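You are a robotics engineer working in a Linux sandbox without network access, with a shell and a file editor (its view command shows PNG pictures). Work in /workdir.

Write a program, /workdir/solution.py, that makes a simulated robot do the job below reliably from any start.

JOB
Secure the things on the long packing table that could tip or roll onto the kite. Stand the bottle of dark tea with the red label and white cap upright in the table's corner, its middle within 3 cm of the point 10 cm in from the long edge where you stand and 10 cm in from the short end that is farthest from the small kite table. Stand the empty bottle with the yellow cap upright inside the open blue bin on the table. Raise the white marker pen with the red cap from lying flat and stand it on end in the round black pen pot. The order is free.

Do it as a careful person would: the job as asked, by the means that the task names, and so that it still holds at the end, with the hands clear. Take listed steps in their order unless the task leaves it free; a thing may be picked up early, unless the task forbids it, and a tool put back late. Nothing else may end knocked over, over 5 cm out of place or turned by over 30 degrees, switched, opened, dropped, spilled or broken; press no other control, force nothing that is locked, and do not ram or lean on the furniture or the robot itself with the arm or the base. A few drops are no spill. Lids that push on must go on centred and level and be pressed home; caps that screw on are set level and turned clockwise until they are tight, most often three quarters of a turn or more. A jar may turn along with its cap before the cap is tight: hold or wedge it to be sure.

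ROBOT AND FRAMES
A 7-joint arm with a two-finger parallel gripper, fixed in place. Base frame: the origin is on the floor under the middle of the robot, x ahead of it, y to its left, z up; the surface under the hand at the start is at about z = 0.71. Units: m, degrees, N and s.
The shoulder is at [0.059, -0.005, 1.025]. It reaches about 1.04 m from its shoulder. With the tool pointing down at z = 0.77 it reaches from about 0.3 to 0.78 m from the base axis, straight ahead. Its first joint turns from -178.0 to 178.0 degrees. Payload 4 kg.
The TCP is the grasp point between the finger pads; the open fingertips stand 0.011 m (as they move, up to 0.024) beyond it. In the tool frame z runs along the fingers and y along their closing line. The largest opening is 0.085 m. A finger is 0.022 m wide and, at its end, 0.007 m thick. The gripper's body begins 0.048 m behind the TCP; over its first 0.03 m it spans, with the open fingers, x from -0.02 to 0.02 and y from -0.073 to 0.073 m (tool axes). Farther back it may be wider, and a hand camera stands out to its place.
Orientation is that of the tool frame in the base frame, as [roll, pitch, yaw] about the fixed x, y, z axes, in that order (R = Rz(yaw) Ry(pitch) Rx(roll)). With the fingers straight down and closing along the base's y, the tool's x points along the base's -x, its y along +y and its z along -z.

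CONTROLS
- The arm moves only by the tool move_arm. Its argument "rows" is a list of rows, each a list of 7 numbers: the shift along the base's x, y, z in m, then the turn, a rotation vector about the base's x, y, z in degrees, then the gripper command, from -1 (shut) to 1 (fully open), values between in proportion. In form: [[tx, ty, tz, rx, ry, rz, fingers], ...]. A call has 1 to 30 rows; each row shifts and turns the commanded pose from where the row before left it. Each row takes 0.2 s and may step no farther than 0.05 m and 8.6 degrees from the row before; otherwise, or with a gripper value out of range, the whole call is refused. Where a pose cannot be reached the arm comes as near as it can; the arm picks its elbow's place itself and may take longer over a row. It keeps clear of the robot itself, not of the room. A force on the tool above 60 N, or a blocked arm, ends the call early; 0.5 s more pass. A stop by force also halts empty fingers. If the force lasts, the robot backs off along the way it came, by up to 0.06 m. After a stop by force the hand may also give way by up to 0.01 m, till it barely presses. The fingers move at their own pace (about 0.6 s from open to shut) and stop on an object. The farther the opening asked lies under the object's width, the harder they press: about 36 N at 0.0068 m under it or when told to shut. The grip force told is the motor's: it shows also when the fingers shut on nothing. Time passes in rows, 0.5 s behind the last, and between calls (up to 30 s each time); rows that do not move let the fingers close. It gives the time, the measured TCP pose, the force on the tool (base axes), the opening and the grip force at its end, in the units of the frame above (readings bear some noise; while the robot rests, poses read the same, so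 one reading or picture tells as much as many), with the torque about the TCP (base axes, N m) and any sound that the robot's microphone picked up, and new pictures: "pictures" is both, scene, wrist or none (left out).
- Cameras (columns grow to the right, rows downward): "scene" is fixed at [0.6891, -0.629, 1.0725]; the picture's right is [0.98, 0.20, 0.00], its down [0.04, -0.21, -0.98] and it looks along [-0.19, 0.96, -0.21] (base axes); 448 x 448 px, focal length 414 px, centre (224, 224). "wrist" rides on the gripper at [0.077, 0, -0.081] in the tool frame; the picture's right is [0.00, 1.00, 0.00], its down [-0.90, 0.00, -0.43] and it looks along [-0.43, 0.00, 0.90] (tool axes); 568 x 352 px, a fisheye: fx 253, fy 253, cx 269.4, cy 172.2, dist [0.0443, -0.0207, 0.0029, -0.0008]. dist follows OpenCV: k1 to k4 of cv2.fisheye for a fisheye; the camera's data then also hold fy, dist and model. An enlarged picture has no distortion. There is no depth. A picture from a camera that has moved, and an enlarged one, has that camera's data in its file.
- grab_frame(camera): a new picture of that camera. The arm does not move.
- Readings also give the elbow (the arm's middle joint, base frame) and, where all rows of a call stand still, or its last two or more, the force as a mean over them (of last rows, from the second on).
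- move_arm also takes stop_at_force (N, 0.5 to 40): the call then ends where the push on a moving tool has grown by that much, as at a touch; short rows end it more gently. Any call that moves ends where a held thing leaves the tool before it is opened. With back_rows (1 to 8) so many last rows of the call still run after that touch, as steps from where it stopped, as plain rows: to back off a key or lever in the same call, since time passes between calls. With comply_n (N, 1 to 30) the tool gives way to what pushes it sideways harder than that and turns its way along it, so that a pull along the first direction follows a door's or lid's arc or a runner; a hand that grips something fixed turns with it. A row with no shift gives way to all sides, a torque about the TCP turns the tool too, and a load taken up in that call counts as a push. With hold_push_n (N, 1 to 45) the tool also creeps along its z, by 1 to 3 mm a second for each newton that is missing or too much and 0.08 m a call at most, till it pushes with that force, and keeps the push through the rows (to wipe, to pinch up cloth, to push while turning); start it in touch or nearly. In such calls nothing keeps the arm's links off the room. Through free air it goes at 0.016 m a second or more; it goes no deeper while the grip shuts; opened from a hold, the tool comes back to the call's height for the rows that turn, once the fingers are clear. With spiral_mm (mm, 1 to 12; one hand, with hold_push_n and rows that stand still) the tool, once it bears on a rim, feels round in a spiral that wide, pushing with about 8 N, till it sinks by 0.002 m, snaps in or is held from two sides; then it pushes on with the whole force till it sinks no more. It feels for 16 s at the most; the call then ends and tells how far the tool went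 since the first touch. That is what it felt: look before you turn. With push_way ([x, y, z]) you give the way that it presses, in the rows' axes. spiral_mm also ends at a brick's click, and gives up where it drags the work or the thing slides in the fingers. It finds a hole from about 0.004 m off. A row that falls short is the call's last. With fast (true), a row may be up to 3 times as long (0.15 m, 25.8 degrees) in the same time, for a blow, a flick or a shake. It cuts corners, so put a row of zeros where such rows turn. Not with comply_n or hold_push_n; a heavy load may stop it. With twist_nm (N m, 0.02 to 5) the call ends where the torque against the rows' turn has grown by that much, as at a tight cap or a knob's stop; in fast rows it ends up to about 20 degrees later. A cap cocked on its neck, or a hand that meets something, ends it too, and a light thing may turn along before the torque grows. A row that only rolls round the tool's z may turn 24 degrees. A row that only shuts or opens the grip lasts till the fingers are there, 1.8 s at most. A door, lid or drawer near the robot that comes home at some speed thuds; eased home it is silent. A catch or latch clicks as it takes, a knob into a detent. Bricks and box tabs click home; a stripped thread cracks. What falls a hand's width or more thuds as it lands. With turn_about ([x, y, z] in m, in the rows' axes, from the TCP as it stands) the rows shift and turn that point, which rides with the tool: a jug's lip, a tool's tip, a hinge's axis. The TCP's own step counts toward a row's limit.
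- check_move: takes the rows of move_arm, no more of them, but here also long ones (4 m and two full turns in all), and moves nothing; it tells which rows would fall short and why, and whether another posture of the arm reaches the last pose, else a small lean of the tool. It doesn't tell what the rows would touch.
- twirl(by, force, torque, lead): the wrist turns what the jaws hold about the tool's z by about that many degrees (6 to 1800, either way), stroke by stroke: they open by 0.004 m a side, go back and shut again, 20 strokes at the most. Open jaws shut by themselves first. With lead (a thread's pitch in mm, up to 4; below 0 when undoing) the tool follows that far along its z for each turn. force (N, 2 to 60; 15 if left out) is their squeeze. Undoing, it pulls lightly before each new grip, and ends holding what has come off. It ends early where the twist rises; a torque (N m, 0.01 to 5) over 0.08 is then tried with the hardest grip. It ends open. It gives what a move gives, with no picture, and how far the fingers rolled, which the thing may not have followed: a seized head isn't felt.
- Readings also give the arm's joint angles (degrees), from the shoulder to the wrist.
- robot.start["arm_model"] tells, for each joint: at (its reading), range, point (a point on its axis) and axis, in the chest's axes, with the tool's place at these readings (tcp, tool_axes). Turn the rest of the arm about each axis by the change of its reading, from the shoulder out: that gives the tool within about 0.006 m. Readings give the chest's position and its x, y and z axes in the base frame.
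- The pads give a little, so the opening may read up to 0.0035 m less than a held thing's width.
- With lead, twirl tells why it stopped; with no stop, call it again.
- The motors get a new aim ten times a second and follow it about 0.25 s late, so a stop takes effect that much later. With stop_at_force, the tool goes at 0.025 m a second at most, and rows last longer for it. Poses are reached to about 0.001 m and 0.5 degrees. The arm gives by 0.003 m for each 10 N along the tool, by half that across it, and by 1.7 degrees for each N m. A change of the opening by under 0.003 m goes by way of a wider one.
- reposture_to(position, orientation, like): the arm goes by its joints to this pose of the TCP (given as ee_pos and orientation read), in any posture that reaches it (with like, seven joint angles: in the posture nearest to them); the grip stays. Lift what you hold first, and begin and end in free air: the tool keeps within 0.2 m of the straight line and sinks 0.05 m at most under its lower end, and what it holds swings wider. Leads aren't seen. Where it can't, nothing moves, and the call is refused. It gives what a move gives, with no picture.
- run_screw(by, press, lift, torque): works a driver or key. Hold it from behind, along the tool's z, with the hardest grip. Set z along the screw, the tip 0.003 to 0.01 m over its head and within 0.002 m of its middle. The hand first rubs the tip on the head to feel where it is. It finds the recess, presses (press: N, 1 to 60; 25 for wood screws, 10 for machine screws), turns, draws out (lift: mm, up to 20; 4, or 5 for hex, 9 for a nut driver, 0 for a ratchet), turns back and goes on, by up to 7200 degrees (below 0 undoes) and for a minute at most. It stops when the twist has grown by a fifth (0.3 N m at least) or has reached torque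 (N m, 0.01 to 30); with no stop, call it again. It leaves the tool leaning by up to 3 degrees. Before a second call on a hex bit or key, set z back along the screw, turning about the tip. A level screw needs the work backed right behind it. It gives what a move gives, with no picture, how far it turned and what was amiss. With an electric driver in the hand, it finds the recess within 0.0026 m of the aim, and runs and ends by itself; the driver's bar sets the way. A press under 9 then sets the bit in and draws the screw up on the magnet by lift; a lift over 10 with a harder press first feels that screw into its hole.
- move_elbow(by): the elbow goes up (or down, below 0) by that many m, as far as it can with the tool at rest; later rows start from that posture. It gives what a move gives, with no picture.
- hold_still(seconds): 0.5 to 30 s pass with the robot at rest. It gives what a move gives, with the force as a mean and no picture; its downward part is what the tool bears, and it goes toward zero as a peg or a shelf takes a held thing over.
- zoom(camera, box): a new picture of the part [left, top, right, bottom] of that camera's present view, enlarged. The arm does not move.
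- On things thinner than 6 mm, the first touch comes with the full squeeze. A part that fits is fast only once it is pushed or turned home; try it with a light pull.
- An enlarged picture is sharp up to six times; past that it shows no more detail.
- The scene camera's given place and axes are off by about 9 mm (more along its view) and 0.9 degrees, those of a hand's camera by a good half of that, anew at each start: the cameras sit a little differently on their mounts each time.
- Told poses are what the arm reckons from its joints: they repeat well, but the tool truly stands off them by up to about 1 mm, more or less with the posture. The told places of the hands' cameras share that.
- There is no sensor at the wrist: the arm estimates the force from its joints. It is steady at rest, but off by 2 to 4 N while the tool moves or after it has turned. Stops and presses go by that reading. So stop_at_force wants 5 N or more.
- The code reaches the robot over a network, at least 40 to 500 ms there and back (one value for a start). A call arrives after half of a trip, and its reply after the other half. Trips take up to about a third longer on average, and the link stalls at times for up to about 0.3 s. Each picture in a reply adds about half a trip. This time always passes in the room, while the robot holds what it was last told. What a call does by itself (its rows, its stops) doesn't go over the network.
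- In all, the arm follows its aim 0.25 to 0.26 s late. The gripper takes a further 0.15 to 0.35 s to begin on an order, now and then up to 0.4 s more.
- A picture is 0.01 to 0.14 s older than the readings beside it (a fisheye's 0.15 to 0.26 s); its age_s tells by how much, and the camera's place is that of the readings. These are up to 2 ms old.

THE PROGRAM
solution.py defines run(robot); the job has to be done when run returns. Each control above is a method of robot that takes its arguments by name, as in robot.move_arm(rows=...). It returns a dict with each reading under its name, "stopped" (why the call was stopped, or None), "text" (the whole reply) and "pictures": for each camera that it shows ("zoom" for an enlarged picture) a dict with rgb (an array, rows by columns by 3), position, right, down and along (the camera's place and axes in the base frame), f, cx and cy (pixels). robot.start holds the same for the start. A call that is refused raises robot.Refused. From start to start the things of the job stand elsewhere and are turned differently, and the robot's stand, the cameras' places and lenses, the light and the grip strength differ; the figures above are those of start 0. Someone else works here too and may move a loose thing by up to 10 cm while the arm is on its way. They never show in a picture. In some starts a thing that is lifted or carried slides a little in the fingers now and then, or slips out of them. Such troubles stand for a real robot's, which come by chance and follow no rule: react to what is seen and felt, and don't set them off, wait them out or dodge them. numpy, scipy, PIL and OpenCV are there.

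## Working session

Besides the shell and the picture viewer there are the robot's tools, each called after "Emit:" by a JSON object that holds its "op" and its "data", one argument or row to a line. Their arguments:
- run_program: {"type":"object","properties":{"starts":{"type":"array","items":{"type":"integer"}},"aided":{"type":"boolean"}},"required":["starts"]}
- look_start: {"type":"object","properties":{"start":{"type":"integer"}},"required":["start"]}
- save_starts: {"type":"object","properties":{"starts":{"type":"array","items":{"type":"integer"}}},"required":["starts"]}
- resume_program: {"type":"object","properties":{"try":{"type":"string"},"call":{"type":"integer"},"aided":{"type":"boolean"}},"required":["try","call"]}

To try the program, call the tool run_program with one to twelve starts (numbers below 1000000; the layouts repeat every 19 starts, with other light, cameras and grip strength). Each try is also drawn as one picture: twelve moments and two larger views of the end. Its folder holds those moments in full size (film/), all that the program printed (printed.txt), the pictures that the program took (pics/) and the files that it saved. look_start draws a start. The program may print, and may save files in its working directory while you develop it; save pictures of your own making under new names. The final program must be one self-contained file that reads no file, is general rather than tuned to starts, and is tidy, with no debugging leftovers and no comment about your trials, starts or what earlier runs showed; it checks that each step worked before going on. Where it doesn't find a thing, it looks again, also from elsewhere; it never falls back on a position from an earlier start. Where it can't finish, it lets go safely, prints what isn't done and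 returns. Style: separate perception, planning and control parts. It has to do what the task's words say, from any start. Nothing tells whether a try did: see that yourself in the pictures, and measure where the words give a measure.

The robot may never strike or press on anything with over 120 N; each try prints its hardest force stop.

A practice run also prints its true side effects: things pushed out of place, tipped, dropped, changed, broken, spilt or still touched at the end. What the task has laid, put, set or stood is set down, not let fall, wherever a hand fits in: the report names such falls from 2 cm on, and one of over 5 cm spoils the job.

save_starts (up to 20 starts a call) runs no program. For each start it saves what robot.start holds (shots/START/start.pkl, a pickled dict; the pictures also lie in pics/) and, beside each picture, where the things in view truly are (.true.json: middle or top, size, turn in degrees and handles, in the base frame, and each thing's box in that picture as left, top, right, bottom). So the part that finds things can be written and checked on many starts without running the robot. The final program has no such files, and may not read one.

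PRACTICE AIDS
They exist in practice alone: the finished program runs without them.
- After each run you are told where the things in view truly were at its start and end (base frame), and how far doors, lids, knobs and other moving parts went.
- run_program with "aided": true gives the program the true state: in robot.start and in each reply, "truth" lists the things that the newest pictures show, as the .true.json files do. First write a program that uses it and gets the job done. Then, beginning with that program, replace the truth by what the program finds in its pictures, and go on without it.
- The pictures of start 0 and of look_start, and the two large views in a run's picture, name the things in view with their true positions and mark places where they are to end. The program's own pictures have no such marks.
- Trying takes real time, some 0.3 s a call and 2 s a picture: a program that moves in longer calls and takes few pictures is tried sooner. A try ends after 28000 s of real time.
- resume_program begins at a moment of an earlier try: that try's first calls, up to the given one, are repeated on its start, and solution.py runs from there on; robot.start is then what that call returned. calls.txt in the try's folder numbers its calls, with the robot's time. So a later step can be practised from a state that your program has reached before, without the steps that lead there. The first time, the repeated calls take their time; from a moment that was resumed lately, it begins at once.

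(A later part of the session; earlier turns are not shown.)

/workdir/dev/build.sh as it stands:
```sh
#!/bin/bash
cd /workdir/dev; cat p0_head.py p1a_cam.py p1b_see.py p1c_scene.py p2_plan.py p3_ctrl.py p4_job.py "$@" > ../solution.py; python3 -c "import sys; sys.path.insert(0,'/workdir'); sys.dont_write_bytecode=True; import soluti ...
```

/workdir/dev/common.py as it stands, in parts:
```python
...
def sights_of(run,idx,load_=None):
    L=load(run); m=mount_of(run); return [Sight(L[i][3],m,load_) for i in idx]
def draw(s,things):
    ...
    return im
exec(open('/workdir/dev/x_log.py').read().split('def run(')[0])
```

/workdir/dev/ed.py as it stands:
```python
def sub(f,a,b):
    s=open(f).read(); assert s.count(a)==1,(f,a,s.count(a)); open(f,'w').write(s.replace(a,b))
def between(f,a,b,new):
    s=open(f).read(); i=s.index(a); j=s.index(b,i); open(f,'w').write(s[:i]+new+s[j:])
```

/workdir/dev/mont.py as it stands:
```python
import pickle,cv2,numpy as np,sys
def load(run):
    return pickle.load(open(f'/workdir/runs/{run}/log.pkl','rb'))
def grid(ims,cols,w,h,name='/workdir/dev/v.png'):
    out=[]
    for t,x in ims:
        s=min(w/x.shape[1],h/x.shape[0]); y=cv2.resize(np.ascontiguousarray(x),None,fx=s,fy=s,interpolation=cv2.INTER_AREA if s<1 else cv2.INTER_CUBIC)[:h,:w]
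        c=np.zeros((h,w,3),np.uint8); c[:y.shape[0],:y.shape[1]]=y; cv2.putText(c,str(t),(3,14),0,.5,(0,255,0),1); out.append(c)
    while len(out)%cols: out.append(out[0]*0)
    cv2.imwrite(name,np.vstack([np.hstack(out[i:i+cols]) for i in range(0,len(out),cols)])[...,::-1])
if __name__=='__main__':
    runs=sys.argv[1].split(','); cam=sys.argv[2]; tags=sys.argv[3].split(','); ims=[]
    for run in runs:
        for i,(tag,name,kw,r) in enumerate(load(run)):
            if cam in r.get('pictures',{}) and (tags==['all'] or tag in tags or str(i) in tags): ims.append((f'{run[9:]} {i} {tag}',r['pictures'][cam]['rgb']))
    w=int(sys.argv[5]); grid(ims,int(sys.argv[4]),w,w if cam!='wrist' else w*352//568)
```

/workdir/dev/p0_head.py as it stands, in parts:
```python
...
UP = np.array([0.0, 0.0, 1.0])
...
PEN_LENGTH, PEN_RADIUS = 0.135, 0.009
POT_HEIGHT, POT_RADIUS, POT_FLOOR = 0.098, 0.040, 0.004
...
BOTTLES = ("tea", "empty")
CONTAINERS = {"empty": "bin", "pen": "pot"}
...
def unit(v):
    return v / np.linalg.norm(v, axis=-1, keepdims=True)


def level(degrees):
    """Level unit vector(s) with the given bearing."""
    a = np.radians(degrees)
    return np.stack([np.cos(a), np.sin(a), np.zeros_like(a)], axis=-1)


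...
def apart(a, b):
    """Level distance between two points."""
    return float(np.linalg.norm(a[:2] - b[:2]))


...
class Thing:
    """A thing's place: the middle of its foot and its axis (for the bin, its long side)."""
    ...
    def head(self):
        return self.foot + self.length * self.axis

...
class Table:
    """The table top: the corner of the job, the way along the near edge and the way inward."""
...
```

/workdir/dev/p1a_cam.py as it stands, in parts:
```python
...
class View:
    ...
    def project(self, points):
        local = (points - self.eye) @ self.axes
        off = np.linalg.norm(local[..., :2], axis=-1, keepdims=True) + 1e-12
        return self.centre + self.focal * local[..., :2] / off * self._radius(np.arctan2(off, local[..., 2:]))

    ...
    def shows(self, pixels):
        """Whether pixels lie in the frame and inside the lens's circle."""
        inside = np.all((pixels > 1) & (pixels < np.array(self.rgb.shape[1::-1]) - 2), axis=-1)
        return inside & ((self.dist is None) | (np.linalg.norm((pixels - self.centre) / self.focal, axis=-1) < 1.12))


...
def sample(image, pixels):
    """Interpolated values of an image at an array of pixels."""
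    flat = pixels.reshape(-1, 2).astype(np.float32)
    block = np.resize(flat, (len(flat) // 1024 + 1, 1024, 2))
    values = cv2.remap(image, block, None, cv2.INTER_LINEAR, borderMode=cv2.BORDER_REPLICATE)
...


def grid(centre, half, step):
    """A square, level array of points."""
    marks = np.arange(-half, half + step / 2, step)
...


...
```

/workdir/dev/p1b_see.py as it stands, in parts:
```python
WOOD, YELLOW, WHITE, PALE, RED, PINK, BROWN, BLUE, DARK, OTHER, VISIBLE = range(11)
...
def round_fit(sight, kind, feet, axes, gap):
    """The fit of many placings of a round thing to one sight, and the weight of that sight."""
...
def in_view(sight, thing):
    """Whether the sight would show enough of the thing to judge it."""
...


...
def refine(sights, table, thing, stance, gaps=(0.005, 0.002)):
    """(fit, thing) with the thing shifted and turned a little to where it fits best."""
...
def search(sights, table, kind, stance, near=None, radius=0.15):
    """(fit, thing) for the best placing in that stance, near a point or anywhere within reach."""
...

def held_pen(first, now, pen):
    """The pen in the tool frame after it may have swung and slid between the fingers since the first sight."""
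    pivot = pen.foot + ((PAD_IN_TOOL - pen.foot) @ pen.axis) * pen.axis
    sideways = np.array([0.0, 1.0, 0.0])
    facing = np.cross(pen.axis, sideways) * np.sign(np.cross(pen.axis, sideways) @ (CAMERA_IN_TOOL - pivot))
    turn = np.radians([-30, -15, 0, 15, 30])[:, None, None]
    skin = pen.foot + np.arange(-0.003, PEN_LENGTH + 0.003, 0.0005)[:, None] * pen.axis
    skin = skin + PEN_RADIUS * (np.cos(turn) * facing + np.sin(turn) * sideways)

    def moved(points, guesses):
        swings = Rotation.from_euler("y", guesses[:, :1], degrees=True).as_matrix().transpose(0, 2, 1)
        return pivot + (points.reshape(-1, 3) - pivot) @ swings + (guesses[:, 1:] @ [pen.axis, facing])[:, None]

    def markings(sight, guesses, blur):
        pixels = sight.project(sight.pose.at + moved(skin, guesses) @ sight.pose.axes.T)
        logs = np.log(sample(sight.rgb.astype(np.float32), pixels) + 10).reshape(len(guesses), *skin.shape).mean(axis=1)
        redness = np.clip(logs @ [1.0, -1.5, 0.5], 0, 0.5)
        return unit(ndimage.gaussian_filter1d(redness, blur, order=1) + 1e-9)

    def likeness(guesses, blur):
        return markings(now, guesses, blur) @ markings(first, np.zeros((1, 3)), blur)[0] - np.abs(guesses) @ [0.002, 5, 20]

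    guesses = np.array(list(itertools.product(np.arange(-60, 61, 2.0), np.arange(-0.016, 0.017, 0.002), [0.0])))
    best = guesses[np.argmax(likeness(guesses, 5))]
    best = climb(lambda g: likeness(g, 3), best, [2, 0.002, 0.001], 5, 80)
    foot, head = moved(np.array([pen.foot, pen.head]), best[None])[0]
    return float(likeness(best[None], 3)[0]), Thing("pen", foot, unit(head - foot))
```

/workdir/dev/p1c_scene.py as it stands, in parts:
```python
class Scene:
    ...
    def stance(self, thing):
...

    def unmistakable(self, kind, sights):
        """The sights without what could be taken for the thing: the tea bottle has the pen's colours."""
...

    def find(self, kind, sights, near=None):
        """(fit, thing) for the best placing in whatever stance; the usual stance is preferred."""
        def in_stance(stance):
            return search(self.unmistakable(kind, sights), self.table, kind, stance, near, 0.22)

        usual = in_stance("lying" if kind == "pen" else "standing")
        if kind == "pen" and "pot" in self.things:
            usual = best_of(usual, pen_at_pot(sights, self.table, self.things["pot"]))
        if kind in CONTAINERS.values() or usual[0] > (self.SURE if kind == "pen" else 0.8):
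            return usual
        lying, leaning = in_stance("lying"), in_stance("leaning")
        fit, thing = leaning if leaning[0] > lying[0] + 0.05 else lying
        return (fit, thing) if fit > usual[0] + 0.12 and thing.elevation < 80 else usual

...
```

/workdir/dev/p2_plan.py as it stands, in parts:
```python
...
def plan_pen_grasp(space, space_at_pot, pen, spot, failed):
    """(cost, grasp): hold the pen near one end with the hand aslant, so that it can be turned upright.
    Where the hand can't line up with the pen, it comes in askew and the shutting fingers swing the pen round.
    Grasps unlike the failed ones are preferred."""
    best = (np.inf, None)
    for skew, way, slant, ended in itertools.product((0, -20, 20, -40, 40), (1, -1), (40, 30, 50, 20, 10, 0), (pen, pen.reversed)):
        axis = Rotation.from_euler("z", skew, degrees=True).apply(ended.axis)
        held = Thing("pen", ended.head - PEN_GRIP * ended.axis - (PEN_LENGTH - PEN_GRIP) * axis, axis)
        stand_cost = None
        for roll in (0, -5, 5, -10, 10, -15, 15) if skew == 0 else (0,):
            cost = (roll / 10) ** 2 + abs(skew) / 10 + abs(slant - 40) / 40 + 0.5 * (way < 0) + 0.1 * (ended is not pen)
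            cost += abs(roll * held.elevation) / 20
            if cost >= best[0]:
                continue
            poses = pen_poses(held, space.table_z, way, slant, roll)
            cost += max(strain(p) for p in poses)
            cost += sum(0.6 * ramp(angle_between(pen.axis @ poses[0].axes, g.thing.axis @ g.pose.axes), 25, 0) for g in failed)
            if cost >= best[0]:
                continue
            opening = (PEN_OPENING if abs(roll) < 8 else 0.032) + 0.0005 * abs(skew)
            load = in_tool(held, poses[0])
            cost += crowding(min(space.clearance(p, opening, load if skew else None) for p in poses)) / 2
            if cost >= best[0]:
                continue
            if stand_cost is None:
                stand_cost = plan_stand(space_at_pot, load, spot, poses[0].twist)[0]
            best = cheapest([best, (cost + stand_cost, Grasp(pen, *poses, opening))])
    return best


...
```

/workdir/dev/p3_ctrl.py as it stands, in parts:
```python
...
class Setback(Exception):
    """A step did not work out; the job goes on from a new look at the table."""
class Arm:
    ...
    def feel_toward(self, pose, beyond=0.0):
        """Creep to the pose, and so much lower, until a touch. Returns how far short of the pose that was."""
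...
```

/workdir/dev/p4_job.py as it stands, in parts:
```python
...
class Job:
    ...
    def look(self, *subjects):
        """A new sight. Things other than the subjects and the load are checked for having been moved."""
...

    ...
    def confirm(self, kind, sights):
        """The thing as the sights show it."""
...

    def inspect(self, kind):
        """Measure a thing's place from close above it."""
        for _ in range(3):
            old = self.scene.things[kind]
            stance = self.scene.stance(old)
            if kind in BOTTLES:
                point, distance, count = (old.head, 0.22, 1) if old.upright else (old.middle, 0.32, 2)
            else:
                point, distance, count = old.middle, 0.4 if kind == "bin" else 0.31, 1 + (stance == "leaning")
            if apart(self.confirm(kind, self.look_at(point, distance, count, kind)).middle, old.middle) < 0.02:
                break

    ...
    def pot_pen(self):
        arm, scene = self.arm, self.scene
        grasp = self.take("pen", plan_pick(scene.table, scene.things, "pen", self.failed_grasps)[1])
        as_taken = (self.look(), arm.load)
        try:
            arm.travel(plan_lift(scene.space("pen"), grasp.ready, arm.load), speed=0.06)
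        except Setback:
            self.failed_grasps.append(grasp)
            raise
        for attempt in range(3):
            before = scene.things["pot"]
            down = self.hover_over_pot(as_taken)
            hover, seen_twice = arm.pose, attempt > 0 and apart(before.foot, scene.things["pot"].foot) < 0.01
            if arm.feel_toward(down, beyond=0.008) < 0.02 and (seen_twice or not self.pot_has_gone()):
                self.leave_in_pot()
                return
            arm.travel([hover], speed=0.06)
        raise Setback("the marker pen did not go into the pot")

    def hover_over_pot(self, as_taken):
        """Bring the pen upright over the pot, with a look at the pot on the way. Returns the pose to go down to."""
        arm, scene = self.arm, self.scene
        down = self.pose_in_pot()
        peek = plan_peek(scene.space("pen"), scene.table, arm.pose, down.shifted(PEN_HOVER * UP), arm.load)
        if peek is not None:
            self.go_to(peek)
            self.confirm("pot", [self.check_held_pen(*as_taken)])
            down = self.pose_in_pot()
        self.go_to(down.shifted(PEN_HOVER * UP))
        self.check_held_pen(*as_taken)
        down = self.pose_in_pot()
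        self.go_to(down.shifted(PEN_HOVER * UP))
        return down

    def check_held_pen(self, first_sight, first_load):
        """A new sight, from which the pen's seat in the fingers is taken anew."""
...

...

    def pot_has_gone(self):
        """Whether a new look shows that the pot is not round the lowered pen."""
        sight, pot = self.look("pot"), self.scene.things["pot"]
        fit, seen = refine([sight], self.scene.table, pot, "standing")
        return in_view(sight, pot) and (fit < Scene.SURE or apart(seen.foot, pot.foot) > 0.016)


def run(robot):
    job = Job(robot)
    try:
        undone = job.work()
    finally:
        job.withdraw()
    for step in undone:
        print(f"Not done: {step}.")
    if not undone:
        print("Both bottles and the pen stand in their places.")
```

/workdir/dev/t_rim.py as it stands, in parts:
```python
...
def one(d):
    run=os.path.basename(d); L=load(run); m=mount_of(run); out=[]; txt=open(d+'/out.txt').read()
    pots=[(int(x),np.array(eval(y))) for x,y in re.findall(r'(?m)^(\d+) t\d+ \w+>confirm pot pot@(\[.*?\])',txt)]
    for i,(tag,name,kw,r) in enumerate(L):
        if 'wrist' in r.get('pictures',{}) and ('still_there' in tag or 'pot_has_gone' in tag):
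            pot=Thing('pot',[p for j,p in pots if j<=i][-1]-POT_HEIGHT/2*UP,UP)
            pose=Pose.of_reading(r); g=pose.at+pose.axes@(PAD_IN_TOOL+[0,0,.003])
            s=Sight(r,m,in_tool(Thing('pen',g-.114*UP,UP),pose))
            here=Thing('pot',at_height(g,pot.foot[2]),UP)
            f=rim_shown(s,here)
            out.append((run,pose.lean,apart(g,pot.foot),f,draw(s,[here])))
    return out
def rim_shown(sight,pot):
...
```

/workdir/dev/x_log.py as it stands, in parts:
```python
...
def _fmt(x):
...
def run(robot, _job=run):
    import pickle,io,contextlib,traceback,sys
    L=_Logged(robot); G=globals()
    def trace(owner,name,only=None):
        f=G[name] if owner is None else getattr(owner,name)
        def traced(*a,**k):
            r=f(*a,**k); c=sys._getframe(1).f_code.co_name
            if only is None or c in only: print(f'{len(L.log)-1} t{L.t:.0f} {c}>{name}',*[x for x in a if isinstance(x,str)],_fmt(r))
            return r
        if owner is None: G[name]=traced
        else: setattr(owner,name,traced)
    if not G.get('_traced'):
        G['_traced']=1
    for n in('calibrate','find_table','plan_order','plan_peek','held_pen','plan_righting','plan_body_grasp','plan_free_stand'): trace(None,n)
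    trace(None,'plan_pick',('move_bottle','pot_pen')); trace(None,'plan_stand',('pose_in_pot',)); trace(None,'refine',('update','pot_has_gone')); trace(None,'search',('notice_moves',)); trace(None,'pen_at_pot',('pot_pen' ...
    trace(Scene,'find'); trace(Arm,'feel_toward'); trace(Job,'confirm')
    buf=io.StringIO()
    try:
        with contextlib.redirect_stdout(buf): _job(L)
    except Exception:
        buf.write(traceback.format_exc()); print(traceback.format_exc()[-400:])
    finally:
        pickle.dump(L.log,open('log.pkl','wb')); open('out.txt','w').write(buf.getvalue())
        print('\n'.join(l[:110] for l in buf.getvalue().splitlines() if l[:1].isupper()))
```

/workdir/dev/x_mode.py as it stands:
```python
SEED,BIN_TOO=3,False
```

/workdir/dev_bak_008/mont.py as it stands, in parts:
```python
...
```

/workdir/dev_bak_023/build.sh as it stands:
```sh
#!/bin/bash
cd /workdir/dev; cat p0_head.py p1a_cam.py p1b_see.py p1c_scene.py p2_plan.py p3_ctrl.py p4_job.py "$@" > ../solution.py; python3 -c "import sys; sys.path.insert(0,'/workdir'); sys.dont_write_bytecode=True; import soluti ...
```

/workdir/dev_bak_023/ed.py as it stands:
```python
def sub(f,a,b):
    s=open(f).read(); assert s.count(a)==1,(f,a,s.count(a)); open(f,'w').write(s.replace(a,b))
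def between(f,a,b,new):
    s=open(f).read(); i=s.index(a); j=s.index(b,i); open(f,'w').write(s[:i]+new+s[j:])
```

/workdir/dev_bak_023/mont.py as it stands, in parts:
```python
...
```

View /workdir/dev/v.png

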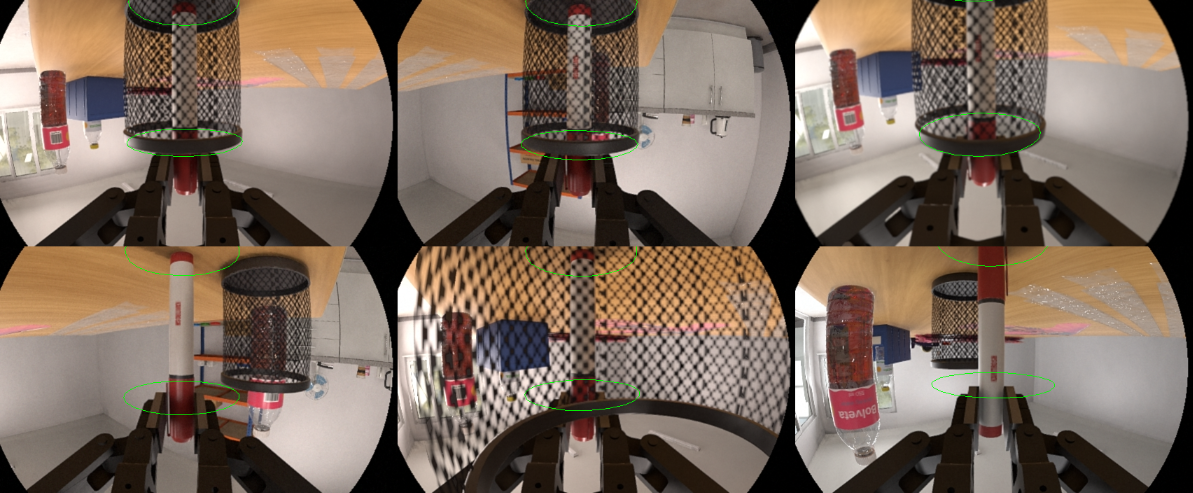

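```bash
cd /workdir/dev && python3 - <<'E'
from ed import *
between('t_rim.py','def rim_shown','ds=[','''def rim_shown(sight,pot):
    side=unit(np.cross(UP,pot.foot-sight.eye))
    lines=pot.foot+np.arange(.02,.085,.001)[:,None]*UP+POT_RADIUS*np.array([-.6,0,.6,-1.6,1.6])[:,None,None]*side
    px=sight.project(lines)
    g=np.log(sample(sight.rgb.astype(np.float32),px).mean(axis=-1)+10)
    d=np.abs(g[:,2:]-g[:,:-2])
    return np.median(d,axis=1),sight.shows(px).mean()
''')
between('t_rim.py','    print(name,','ims=','''    print(name,' '.join(f"l{r[1]:.0f}:{r[3][0][:3].min():.2f}/{r[3][0][3:].max():.2f}"+(f"({r[2]*100:.0f})" if name=='out' else '')+('' if r[3][1]>.95 else '!') for r in sorted(R,key=lambda r:r[1]) if sel(r)))
''')
E
python3 t_rim.py
```

```text
in l-82:0.07/0.02 l-71:0.18/0.01 l-71:0.15/0.02 l-70:0.13/0.02 l-69:0.21/0.03 l-61:0.24/0.03 l-61:0.18/0.03 l-61:0.21/0.04 l-61:0.18/0.02 l-57:0.26/0.02 l-51:0.21/0.02 l-51:0.44/0.02 l-51:0.34/0.03 l-51:0.35/0.02 l-51:0.10/0.03 l-51:0.04/0.02 l-51:0.09/0.02 l-51:0.16/0.03 l-51:0.04/0.03 l-50:0.31/0.02 l-50:0.23/0.02 l-50:0.13/0.02 l-50:0.11/0.02 l-50:0.22/0.02 l-50:0.14/0.02 l-49:0.15/0.02 l-48:0.24/0.03 l-48:0.22/0.02 l-48:0.25/0.03 l-47:0.14/0.02 l-46:0.13/0.03 l-42:0.11/0.02 l-42:0.21/0.01 l-41:0.10/0.10 l-40:0.10/0.09 l-32:0.07/0.02 l54:0.00/0.01 l70:0.01/0.03
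out l-81:0.01/0.68(5) l-81:0.01/0.43(5) l-72:0.01/0.31(8) l-71:0.16/0.26(9) l-71:0.01/0.03(5) l-71:0.01/0.04(5) l-70:0.18/0.16(5) l-70:0.01/0.02(10) l-70:0.17/0.34(5) l-60:0.01/0.47(6) l-60:0.01/0.21(7) l-51:0.01/0.02(5) l-51:0.02/0.15(5) l-50:0.01/0.02(5) l-50:0.02/0.12(6) l-43:0.01/0.29(5) l-41:0.01/0.17(5)
```

```bash
cd /workdir/dev && python3 - <<'E'
from ed import *
sub('p1b_see.py','def held_pen(','''def pot_has_gone(sight, table, pot):
    """Whether a close sight shows that the pot is not in its place: from above by its outline, from the side by its mesh."""
    if sight.eye[2] > pot.head[2]:
        fit, seen = refine([sight], table, pot, "standing")
        return in_view(sight, pot) and (fit < 0.4 or apart(seen.foot, pot.foot) > 0.016)
    sideways = POT_RADIUS * unit(np.cross(UP, pot.foot - sight.eye))
    line = pot.foot + np.arange(0.02, 0.085, 0.001)[:, None] * UP

    def grain(share):
        shades = np.log(sample(sight.rgb.astype(np.float32), sight.project(line + share * sideways)).mean(axis=1) + 10)
        return np.median(np.abs(shades[2:] - shades[:-2]))

    return min(map(grain, (-0.6, 0.0, 0.6))) < 2 * max(map(grain, (-1.6, 1.6)))


def held_pen(''')
between('p4_job.py','\n    def pot_has_gone','\n\ndef run(','')
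sub('p4_job.py','''            if arm.feel_toward(down, beyond=0.008) < 0.02 and (seen_twice or not self.pot_has_gone()):
''','''            went_in = arm.feel_toward(down, beyond=0.008) < 0.02
            if went_in and (seen_twice or not pot_has_gone(self.look("pot"), scene.table, scene.things["pot"])):
''')
sub('x_log.py',"'plan_free_stand'): trace","'plan_free_stand','pot_has_gone'): trace")
E
grep -h -B3 "pot_has_gone>refine" ../runs/025_*/out.txt | grep -A3 "l[0-9]*r" | grep -v call | cut -c1-120| head; grep -h -B8 "pen pot was not seen" ../runs/025_start{7,18,10}/out.txt | grep "SABO\|find pot\|peek" | cut -c1-140
```

```text
101 t262 pose_in_pot>plan_stand (0.094 P[0.326, 0.476, 0.831]/t77l70r-0)
104 t272 pot_pen>feel_toward 0.002
105 t273 pot_has_gone>refine standing (0.000 pot@[0.31, 0.491, 0.759])
--
134 t342 pose_in_pot>plan_stand (0.002 P[0.424, 0.417, 0.835]/t77l54r-0)
137 t352 pot_pen>feel_toward 0.002
138 t353 pot_has_gone>refine standing (0.000 pot@[0.412, 0.433, 0.759])
51 t136 hover_over_pot>plan_peek P[0.261, 0.596, 0.955]/t-102l-20r0
53 t139 update>find pot (0.291 pot@[0.276, 0.566, 0.759])
78 t206 hover_over_pot>plan_peek P[0.316, 0.477, 0.952]/t-101l-20r0
80 t209 update>find pot (0.183 pot@[0.278, 0.433, 0.759])
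84 t205 hover_over_pot>plan_peek P[0.432, 0.554, 0.948]/t-102l-20r0
86 t208 update>find pot (0.235 pot@[0.394, 0.442, 0.759])
```

```bash
cd /workdir/dev && python3 - <<'E'
from common import *
ims=[]
for run,i,p in(('025_start1',105,[.31,.49,.71]),('025_start10',138,[.412,.432,.71])):
    s=sights_of(run,[i])[0]; pot=Thing('pot',np.array(p),UP); im=draw(s,[pot]); im[s.colours[VISIBLE]<.5,2]=160; ims.append(im)
    print(round_fit(s,'pot',pot.foot[None],UP[None],.003))
cv2.imwrite('v.png',np.concatenate(ims,1)[...,::-1])
E
```

```text
(array([0.641]), array([0.]))
(array([0.931]), array([0.]))
```

View /workdir/dev/v.png

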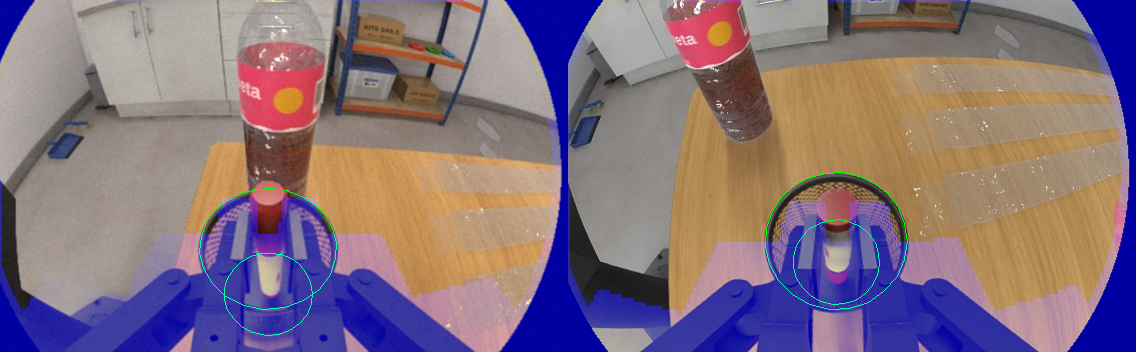

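```bash
cd /workdir/dev && python3 - <<'E'
from ed import *
sub('p1b_see.py','''        fit, seen = refine([sight], table, pot, "standing")
        return in_view(sight, pot) and (fit < 0.4 or apart(seen.foot, pot.foot) > 0.016)
''','''        return round_fit(sight, "pot", grid(pot.foot, 0.01, 0.001).reshape(-1, 3), UP[None], 0.003)[0].max() < 0.4
''')
sub('p1b_see.py','def pot_has_gone(sight, table, pot)','def pot_has_gone(sight, pot)')
sub('p4_job.py','self.look("pot"), scene.table, scene.things["pot"]','self.look("pot"), scene.things["pot"]')
between('t_rim.py','def rim_shown','ds=[','''def rim_shown(sight,pot):
    return pot_has_gone(sight,pot),round_fit(sight, "pot", grid(pot.foot, 0.01, 0.001).reshape(-1, 3), UP[None], 0.003)[0].max()
''')
between('t_rim.py','    print(name,','ims=','''    print(name,' '.join(f"l{r[1]:.0f}:{'G' if r[3][0] else 'ok'}{r[3][1]:.2f}" for r in sorted(R,key=lambda r:r[1]) if sel(r)))
''')
sub('t_rim.py','f=rim_shown(s,here)','f=rim_shown(s,pot if apart(g,pot.foot)<.015 else here)')
E
python3 t_rim.py
```

```text
in l-82:ok0.62 l-71:ok0.71 l-71:ok0.64 l-70:ok0.71 l-69:ok0.67 l-61:ok0.71 l-61:ok0.70 l-61:ok0.74 l-61:ok0.73 l-57:ok0.67 l-51:ok0.70 l-51:ok0.70 l-51:ok0.76 l-51:ok0.74 l-51:ok0.71 l-51:ok0.75 l-51:ok0.68 l-51:ok0.67 l-51:ok0.68 l-50:ok0.52 l-50:ok0.72 l-50:ok0.64 l-50:ok0.70 l-50:ok0.80 l-50:ok0.70 l-49:ok0.78 l-48:ok0.79 l-48:ok0.69 l-48:ok0.75 l-47:ok0.80 l-46:ok0.81 l-42:ok0.73 l-42:ok0.59 l-41:ok0.45 l-40:ok0.45 l-32:ok0.84 l54:ok0.99 l70:ok0.97
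out l-81:G0.39 l-81:G0.39 l-72:G0.08 l-71:G0.13 l-71:G0.26 l-71:G0.25 l-70:G0.38 l-70:G0.03 l-70:G0.42 l-60:G0.46 l-60:G0.37 l-51:ok0.43 l-51:G0.24 l-50:ok0.41 l-50:G0.32 l-43:G0.29 l-41:G0.29
```

```bash
cd /workdir/dev && sed -i 's/UP\[None\], 0.003)\[0\].max() < 0.4$/UP[None], 0.003)[0].max() < 0.5/' p1b_see.py && python3 - <<'E'
from common import *
from common import _fmt
run='025_start16'; L=load(run)
print([ (t['centre'],t['tilt']) for t in L[153][3]['truth'] if t['name']=='marker pen'])
c=np.array([t['centre'] for t in L[153][3]['truth'] if t['name']=='marker pen'][0])
true=Thing('pen',c+PEN_LENGTH/2*UP,-UP)
a,b=level(-45.),level(45.); table=Table(np.array([.233,.5,.71])-.1*(a+b),a,b)
ims=[]
for idx in([104,106],[151,153],[117,119],[129,131]):
    S=sights_of(run,idx)
    r1=refine(S,table,true,'leaning'); r2=search(S,table,'pen','leaning',c,.22); print(_fmt(r1),_fmt(r2))
    for s in S:
        p=s.project(c).astype(int); im=np.pad(s.rgb,((50,50),(50,50),(0,0)))[p[1]:p[1]+100,p[0]:p[0]+100]; ims.append(cv2.resize(im,(200,200)))
cv2.imwrite('v.png',np.concatenate([np.concatenate(ims[:4],1),np.concatenate(ims[4:],1)])[...,::-1])
E
```

```text
[([0.338, 0.512, 0.777], 90)]
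(0.512 pen@[0.336, 0.508, 0.78]/b-150e-87) (0.510 pen@[0.336, 0.51, 0.78])
(0.484 pen@[0.339, 0.5, 0.78]/b-86e-80) (0.561 pen@[0.338, 0.5, 0.78]/b93e80)
(0.103 pen@[0.339, 0.51, 0.78]/b86e-88) (0.420 pen@[0.25, 0.48, 0.777]/b77e64)
(0.448 pen@[0.34, 0.517, 0.78]/b72e-84) (0.405 pen@[0.178, 0.578, 0.74]/b-129e-12)
```

View /workdir/dev/v.png

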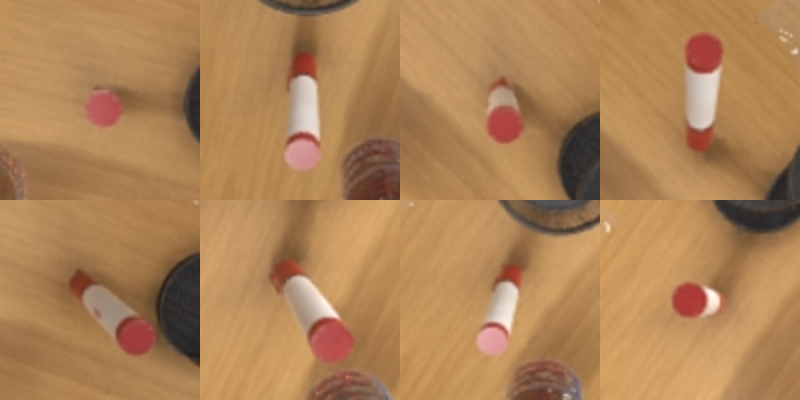

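```bash
cd /workdir/dev && python3 - <<'E'
from ed import *
sub('p4_job.py','''            stance = self.scene.stance(old)
            if kind in BOTTLES:
                point, distance, count = (old.head, 0.22, 1) if old.upright else (old.middle, 0.32, 2)
            else:
                point, distance, count = old.middle, 0.4 if kind == "bin" else 0.31, 1 + (stance == "leaning")
''','''            if kind in BOTTLES:
                point, distance, count = (old.head, 0.22, 1) if old.upright else (old.middle, 0.32, 2)
            else:
                point, distance = old.middle, 0.4 if kind == "bin" else 0.31
                count = 3 if self.scene.stance(old) == "leaning" else 1
''')
sub('p2_plan.py','''    for skew, way, slant, ended in itertools.product((0, -20, 20, -40, 40), (1, -1), (40, 30, 50, 20, 10, 0), (pen, pen.reversed)):
''','''    slants = (40, 30, 50, 20, 10, 0) + ((65, 80) if abs(pen.elevation) > 45 else ())
    for skew, way, slant, ended in itertools.product((0, -20, 20, -40, 40), (1, -1), slants, (pen, pen.reversed)):
''')
open('x_mode.py','w').write('SEED,BIN_TOO=3,False\n')
E
./build.sh x_log.py x_shift.py x_mode.py; cat x_sab.py
```

```text
ok 3.13.1

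# dev only: provoke mishaps to exercise the recovery code
_S={'n':0}
def _layout(robot):
    return int(round(robot.start['pictures']['wrist']['f']*1000))
def SABOTAGE(s,tag,name,kw):
    mode=MODE
    last=next(r for _,n,_,r in s.log[::-1] if n!='zoom')
    if name!='move_arm' or _S['n']>=TIMES or last['gripper_width']>0.036 or (kw['rows'][-1][-1]!=-1 and 'lean' not in mode): return kw
    import sys
    fr=sys._getframe(); kind=None
    while fr:
        if fr.f_code.co_name=='secure': kind=fr.f_locals['kind']
        fr=fr.f_back
    rng=np.random.default_rng(_layout(s)+SEED+_S['n'])
    rows=np.array(kw['rows']); level_move=np.linalg.norm(rows[:,:2].sum(axis=0))>0.03
    hit=False
    if mode=='empty_carry': hit=kind=='empty' and tag=='move_bottle.travel' and level_move and last['ee_pos'][2]+rows[:,2].sum()>1.05; cut=int(len(rows)*rng.uniform(.35,.9))
    if mode=='empty_lower': hit=kind=='empty' and tag.startswith('move_bottle.lower'); cut=2
    if mode=='tea_carry': hit=kind=='tea' and tag=='move_bottle.travel' and level_move; cut=int(len(rows)*rng.uniform(.2,.6))
    if mode=='pen_carry': hit=kind=='pen' and 'go_to' in tag and level_move and rng.random()<.6; cut=int(len(rows)*rng.uniform(.3,.9))
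    if mode.endswith('_lean') and kind==mode[:-5] and tag.startswith('move_bottle.leave_standing.release'):
        _S['n']+=1; P=Pose.of_reading(last); d=level(P.heading+rng.choice([90.,-90.])+rng.uniform(-40,40))
        print('   SABOTAGE lean',bearing(d))
        s._r.move_arm(rows=[[0]*6+[0.1]]*4+[[*(0.012*d),0,0,0,0.1]]*6+[[0,0,0.03,0,0,0,0.1]]*3); s.log.append(('sab','move_arm',kw,last))
        return dict(rows=[[0.0]*6+[0.1]]*4)
    if not hit: return kw
    _S['n']+=1
    rows=[list(r) for r in kw['rows'][:cut+3]]
    for r in rows[cut:]: r[6]=0.2
    print('   SABOTAGE',mode,cut,len(kw['rows']))
    s._r.move_arm(rows=rows); s.log.append(('sab','move_arm',dict(rows=rows),last))
    return dict(rows=[[0.0]*6+[-1.0]]*4)
```

Emit:
{"op": "run_program", "data": {
  "starts": [16,14,12,2],
  "aided": true
}}

```text
start 16: the program ran to its end; ended at 271 s after 107 calls; force stops 0; side effects: none; picture: runs/026_start16/film.png
truly, at the start (base frame, m): empty bottle middle [0.36, 0.328, 0.823], turned -155.0 degrees; packing table front top [0.714, 0.064, 0.71], turned -45.0 degrees; empty bottle middle [0.537, 0.193, 0.823], turned -163.0 degrees; parts bin top [0.712, 0.024, 0.714], turned -109.0 degrees; marker pen middle [0.596, 0.41, 0.719], turned 42.0 degrees; pen pot middle [0.425, 0.46, 0.759], turned -28.0 degrees; lid middle [0.537, 0.193, 0.932], turned -163.0 degrees; lid middle [0.36, 0.328, 0.932], turned -155.0 degrees; bin marked CLIPS middle [0.712, 0.024, 0.772], turned -109.0 degrees
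truly, at the end (base frame, m): empty bottle middle [0.232, 0.499, 0.823], turned -133.0 degrees; empty bottle middle [0.714, 0.024, 0.827], turned 177.0 degrees; marker pen middle [0.423, 0.463, 0.781], turned -28.0 degrees; pen pot middle [0.424, 0.46, 0.759], turned -28.0 degrees; lid middle [0.232, 0.499, 0.932], turned -133.0 degrees
Looking again, since the tea bottle is no longer where it was.
Both bottles and the pen stand in their places.

start 14: the program ran to its end; ended at 213 s after 85 calls; force stops 0; side effects: none; picture: runs/026_start14/film.png
truly, at the start (base frame, m): empty bottle middle [0.294, 0.467, 0.823], turned -37.0 degrees; packing table front top [0.679, 0.17, 0.71], turned -45.0 degrees; empty bottle middle [0.595, 0.369, 0.823], turned -173.0 degrees; parts bin top [0.731, 0.044, 0.714], turned 53.0 degrees; marker pen middle [0.533, 0.586, 0.719], turned 142.0 degrees; pen pot middle [0.448, 0.365, 0.759], turned -53.0 degrees; lid middle [0.595, 0.369, 0.932], turned -173.0 degrees; lid middle [0.294, 0.467, 0.932], turned -37.0 degrees
truly, at the end (base frame, m): empty bottle middle [0.199, 0.606, 0.823], turned -23.0 degrees; packing table front top [0.679, 0.17, 0.71], turned -45.0 degrees; empty bottle middle [0.722, 0.049, 0.827], turned 157.0 degrees; marker pen middle [0.448, 0.365, 0.781], turned 116.0 degrees; pen pot middle [0.448, 0.365, 0.759], turned -53.0 degrees; lid middle [0.199, 0.606, 0.932], turned -23.0 degrees
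Both bottles and the pen stand in their places.

start 12: the program ran to its end; ended at 391 s after 151 calls; force stops 0; side effects: none; picture: runs/026_start12/film.png
truly, at the start (base frame, m): empty bottle middle [0.315, 0.337, 0.823], turned 151.0 degrees; empty bottle middle [0.483, 0.282, 0.823], turned -160.0 degrees; marker pen middle [0.495, 0.454, 0.719], turned 102.0 degrees; pen pot middle [0.297, 0.523, 0.759], turned -160.0 degrees; lid middle [0.315, 0.337, 0.932], turned 151.0 degrees; lid middle [0.483, 0.282, 0.932], turned -160.0 degrees
truly, at the end (base frame, m): empty bottle middle [0.16, 0.5, 0.823], turned 179.0 degrees; empty bottle middle [0.619, 0.073, 0.827], turned 173.0 degrees; marker pen middle [0.297, 0.525, 0.781], turned 129.0 degrees; pen pot middle [0.297, 0.523, 0.759], turned -160.0 degrees; lid middle [0.16, 0.5, 0.932], turned 179.0 degrees
Looking again, since the marker pen was not seen where it was expected.
Looking again, since the marker pen did not go into the pot.
Both bottles and the pen stand in their places.

start 2: the program ran to its end; ended at 442 s after 149 calls; force stops 0; side effects: none; picture: runs/026_start2/film.png
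truly, at the start (base frame, m): empty bottle middle [0.221, 0.366, 0.823], turned -114.0 degrees; packing table front top [0.643, 0.064, 0.71], turned -45.0 degrees; empty bottle middle [0.414, 0.179, 0.823], turned -75.0 degrees; parts bin top [0.776, -0.027, 0.714], turned -143.0 degrees; marker pen middle [0.503, 0.395, 0.719], turned -87.0 degrees; pen pot middle [0.319, 0.313, 0.759], turned -158.0 degrees; lid middle [0.414, 0.179, 0.932], turned -75.0 degrees; lid middle [0.221, 0.366, 0.932], turned -114.0 degrees
truly, at the end (base frame, m): empty bottle middle [0.164, 0.499, 0.823], turned -103.0 degrees; packing table front top [0.643, 0.064, 0.71], turned -45.0 degrees; empty bottle middle [0.775, -0.032, 0.827], turned -104.0 degrees; parts bin top [0.776, -0.027, 0.714], turned -143.0 degrees; marker pen middle [0.319, 0.315, 0.781], turned 73.0 degrees; pen pot middle [0.32, 0.312, 0.759], turned -158.0 degrees; lid middle [0.164, 0.499, 0.932], turned -103.0 degrees
Looking again, since the tea bottle is no longer between the fingers.
Looking again, since the tea bottle is no longer between the fingers.
Looking again, since the marker pen is no longer between the fingers.
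Both bottles and the pen stand in their places.
```

```bash
cd /workdir/runs && sed -n '/SABOTAGE shift pot/,/did not go/p' 026_start12/out.txt | grep -v "update>\|plan_stand\|plan_peek" | cut -c1-170 | head -30; grep -B6 "tea bottle is no longer where" 026_start16/out.txt | grep confirm | cut -c1-140;  grep "confirm tea" 026_start16/out.txt | cut -c1-140
```

```text
   SABOTAGE shift pot [-0.071  0.012  0.   ]
76 t184 pot_pen>feel_toward -0.006
77 t185 pot_pen>pot_has_gone True
80 t192 check_held_pen>held_pen (0.991 pen@[0.041, 0.0, 0.036]/b180e-20)
80 t192 hover_over_pot>confirm pot pot@[0.196, 0.304, 0.759]
82 t197 check_held_pen>held_pen (0.986 pen@[0.042, 0.0, 0.036]/b180e-20)
85 t207 pot_pen>feel_toward -0.007
86 t207 pot_pen>pot_has_gone True
89 t214 check_held_pen>held_pen (0.992 pen@[0.041, 0.0, 0.036]/b180e-20)
89 t214 hover_over_pot>confirm pot pot@[0.297, 0.523, 0.759]
91 t218 check_held_pen>held_pen (0.975 pen@[0.042, 0.0, 0.036]/b180e-19)
   [call 94 pot_pen.feel_toward t 227.9 stopped in row 18: the force on the tool chan  [0.3129, 0.5105, 0.831] 0.02 [-0.2, -0.6, 1.1] ]
94 t228 pot_pen>feel_toward -0.002
95 t229 pot_pen>pot_has_gone True
Looking again, since the marker pen did not go into the pot.
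72 t183 inspect>confirm tea tea@[0.36, 0.328, 0.825]
74 t187 take>confirm tea tea@[0.354, 0.316, 0.839]/b60e79
72 t183 inspect>confirm tea tea@[0.36, 0.328, 0.825]
74 t187 take>confirm tea tea@[0.354, 0.316, 0.839]/b60e79
86 t221 inspect>confirm tea tea@[0.361, 0.328, 0.825]
88 t225 take>confirm tea tea@[0.361, 0.33, 0.825]
98 t248 move_bottle>confirm tea tea@[0.232, 0.501, 0.825]
```

```bash
cd /workdir/runs && grep "^80 \|^89 " 026_start12/out.txt | grep update | cut -c1-140; grep "^74 \|^88 " 026_start16/out.txt | grep update | cut -c1-140; cd ../dev; python3 - <<'E'
from common import *
s=sights_of('026_start12',[95])[0]; pot=Thing('pot',np.array([.297,.523,.71]),UP); im=draw(s,[pot])
sideways = POT_RADIUS * unit(np.cross(UP, pot.foot - s.eye)); line = pot.foot + np.arange(0.02, 0.085, 0.001)[:, None] * UP
for sh in(-1.6,-.6,0,.6,1.6):
    px=s.project(line+sh*sideways); g=np.log(sample(s.rgb.astype(np.float32),px).mean(axis=1)+10); print(sh,np.median(abs(g[2:]-g[:-2])))
    cv2.polylines(im,[px.astype(np.int32)],False,(255,255,0))
t=sights_of('026_start16',[74])[0]
cv2.imwrite('v.png',np.concatenate([im,draw(t,[Thing('tea',np.array([.36,.328,.71]),UP)])],1)[...,::-1])
E
cd ../runs; for k in tea empty; do echo $k; grep -h -B3 "take>confirm $k" 02[3-6]_*/out.txt | grep "refine standing" | awk '{printf "%s ",substr($5,2,4)}'; echo; done; echo pot;  grep -h -B2 "hover_over_pot>confirm" 012_*/out.txt 02[4-6]_*/out.txt | grep "refine standing" | awk '{printf "%s ",substr($5,2,4)}'
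```

```text
80 t192 update>refine standing (0.134 pot@[0.22, 0.542, 0.759])
80 t192 update>find pot (0.464 pot@[0.196, 0.304, 0.759])
89 t214 update>refine standing (0.061 pot@[0.196, 0.298, 0.759])
89 t214 update>find pot (0.769 pot@[0.297, 0.523, 0.759])
74 t187 update>refine standing (0.503 tea@[0.361, 0.329, 0.825])
74 t187 update>find tea (0.629 tea@[0.354, 0.316, 0.839]/b60e79)
88 t225 update>refine standing (0.502 tea@[0.361, 0.33, 0.825])
88 t225 update>find tea (0.503 tea@[0.361, 0.33, 0.825])
-1.6 0.039911747
-0.6 0.23132563
0 0.19539642
0.6 0.3705802
1.6 0.08810234
tea
0.57 0.59 0.48 0.50 0.49 0.56 0.69 0.60 0.49 0.49 0.56 0.70 0.54 0.63 0.54 0.52 0.60 0.49 0.51 0.48 0.53 0.69 0.57 0.49 0.50 0.50 0.54 0.53 0.59 
empty
0.95 0.94 0.96 0.99 0.97 1.00 0.99 0.95 0.99 0.99 0.96 1.00 0.99 0.98 0.94 0.82 0.96 0.97 0.97 0.90 0.99 0.98 0.96 0.99 0.97 0.83 
pot
0.76 0.73 0.80 0.75 0.81 0.78 0.78 0.81 0.74 0.78 0.77 0.77 0.78 0.76 0.76 0.39 0.81 0.73 0.23 0.79 0.25 0.78 0.19 0.77 0.42 0.78 0.80 0.79 0.04 0.23 0.81 0.79 0.81 0.75 0.76 0.79 0.79 0.76 0.18 0.72 0.13 0.06 0.73 0.73 0.22 0.81 0.14 0.23 0.81 0.26 0.78 
```

View /workdir/dev/v.png

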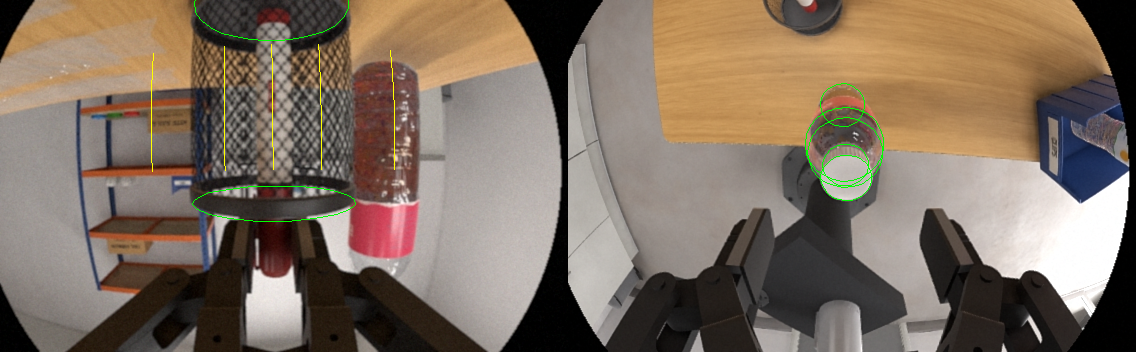

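```bash
cd /workdir/runs; for k in pot bin; do echo $k; grep -h -B2 "inspect>confirm $k" 008_*/out.txt 012_*/out.txt 02[3-6]_*/out.txt | grep "refine standing.*$k" | awk '{print substr($5,2,4)}' | sort | head -8 | tr '\n' ' '; done; cd ../dev; python3 - <<'E'
from ed import *
between('p1b_see.py','def pot_has_gone(','def held_pen(','''def pot_has_gone(sight, pot):
    """Whether a close sight, which may cover only a part of the pot, shows that it is not in its place."""
    return round_fit(sight, "pot", grid(pot.foot, 0.01, 0.001).reshape(-1, 3), UP[None], 0.003)[0].max() < 0.5


''')
f='p1c_scene.py'
sub(f,'''            return search(self.unmistakable(kind, sights), self.table, kind, stance, near, 0.22)
''','''            radius = 0.14 if kind in CONTAINERS.values() else 0.22
            return search(self.unmistakable(kind, sights), self.table, kind, stance, near, radius)
''')
sub(f,'''        return (fit, thing) if fit > usual[0] + 0.12 and thing.elevation < 80 else usual''','''        lead = 0.12 if len(sights) > 1 else 0.22
        return (fit, thing) if fit > usual[0] + lead and (kind == "pen" or thing.elevation < 80) else usual''')
sub('p4_job.py','''            self.confirm("pot", [self.check_held_pen(*as_taken)])
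''','''            sight = self.check_held_pen(*as_taken)
            if pot_has_gone(sight, self.confirm("pot", [sight])):
                raise Setback("the pen pot was not seen clearly")
''')
E
sed -n '/def search_points/,/return/p' p2_plan.py
```

```text
pot
0.63 0.63 0.64 0.65 0.65 0.66 0.67 0.67 bin
0.63 0.63 0.63 0.63 0.63 0.85 0.85 0.85 def search_points(table):
    """Points that cover the part of the table within reach."""
    points = [table.corner + a * table.along + b * table.inward for a in np.arange(0.15, 1.2, 0.28) for b in (0.14, 0.42)]
    return [point for point in points if apart(point, SHOULDER) < 0.95]
```

```bash
cd /workdir/dev; echo "MODE,TIMES,SEED='pen_carry',3,11" > x_mode.py; python3 - <<'E'
from ed import *
sub('x_sab.py',"return int(round(robot.start['pictures']['wrist']['f']*1000))","return int(robot.start['pictures']['wrist']['rgb'].astype(int).sum())")
E
./build.sh x_log.py x_sab.py x_mode.py
```

```text
ok 3.13.1
```

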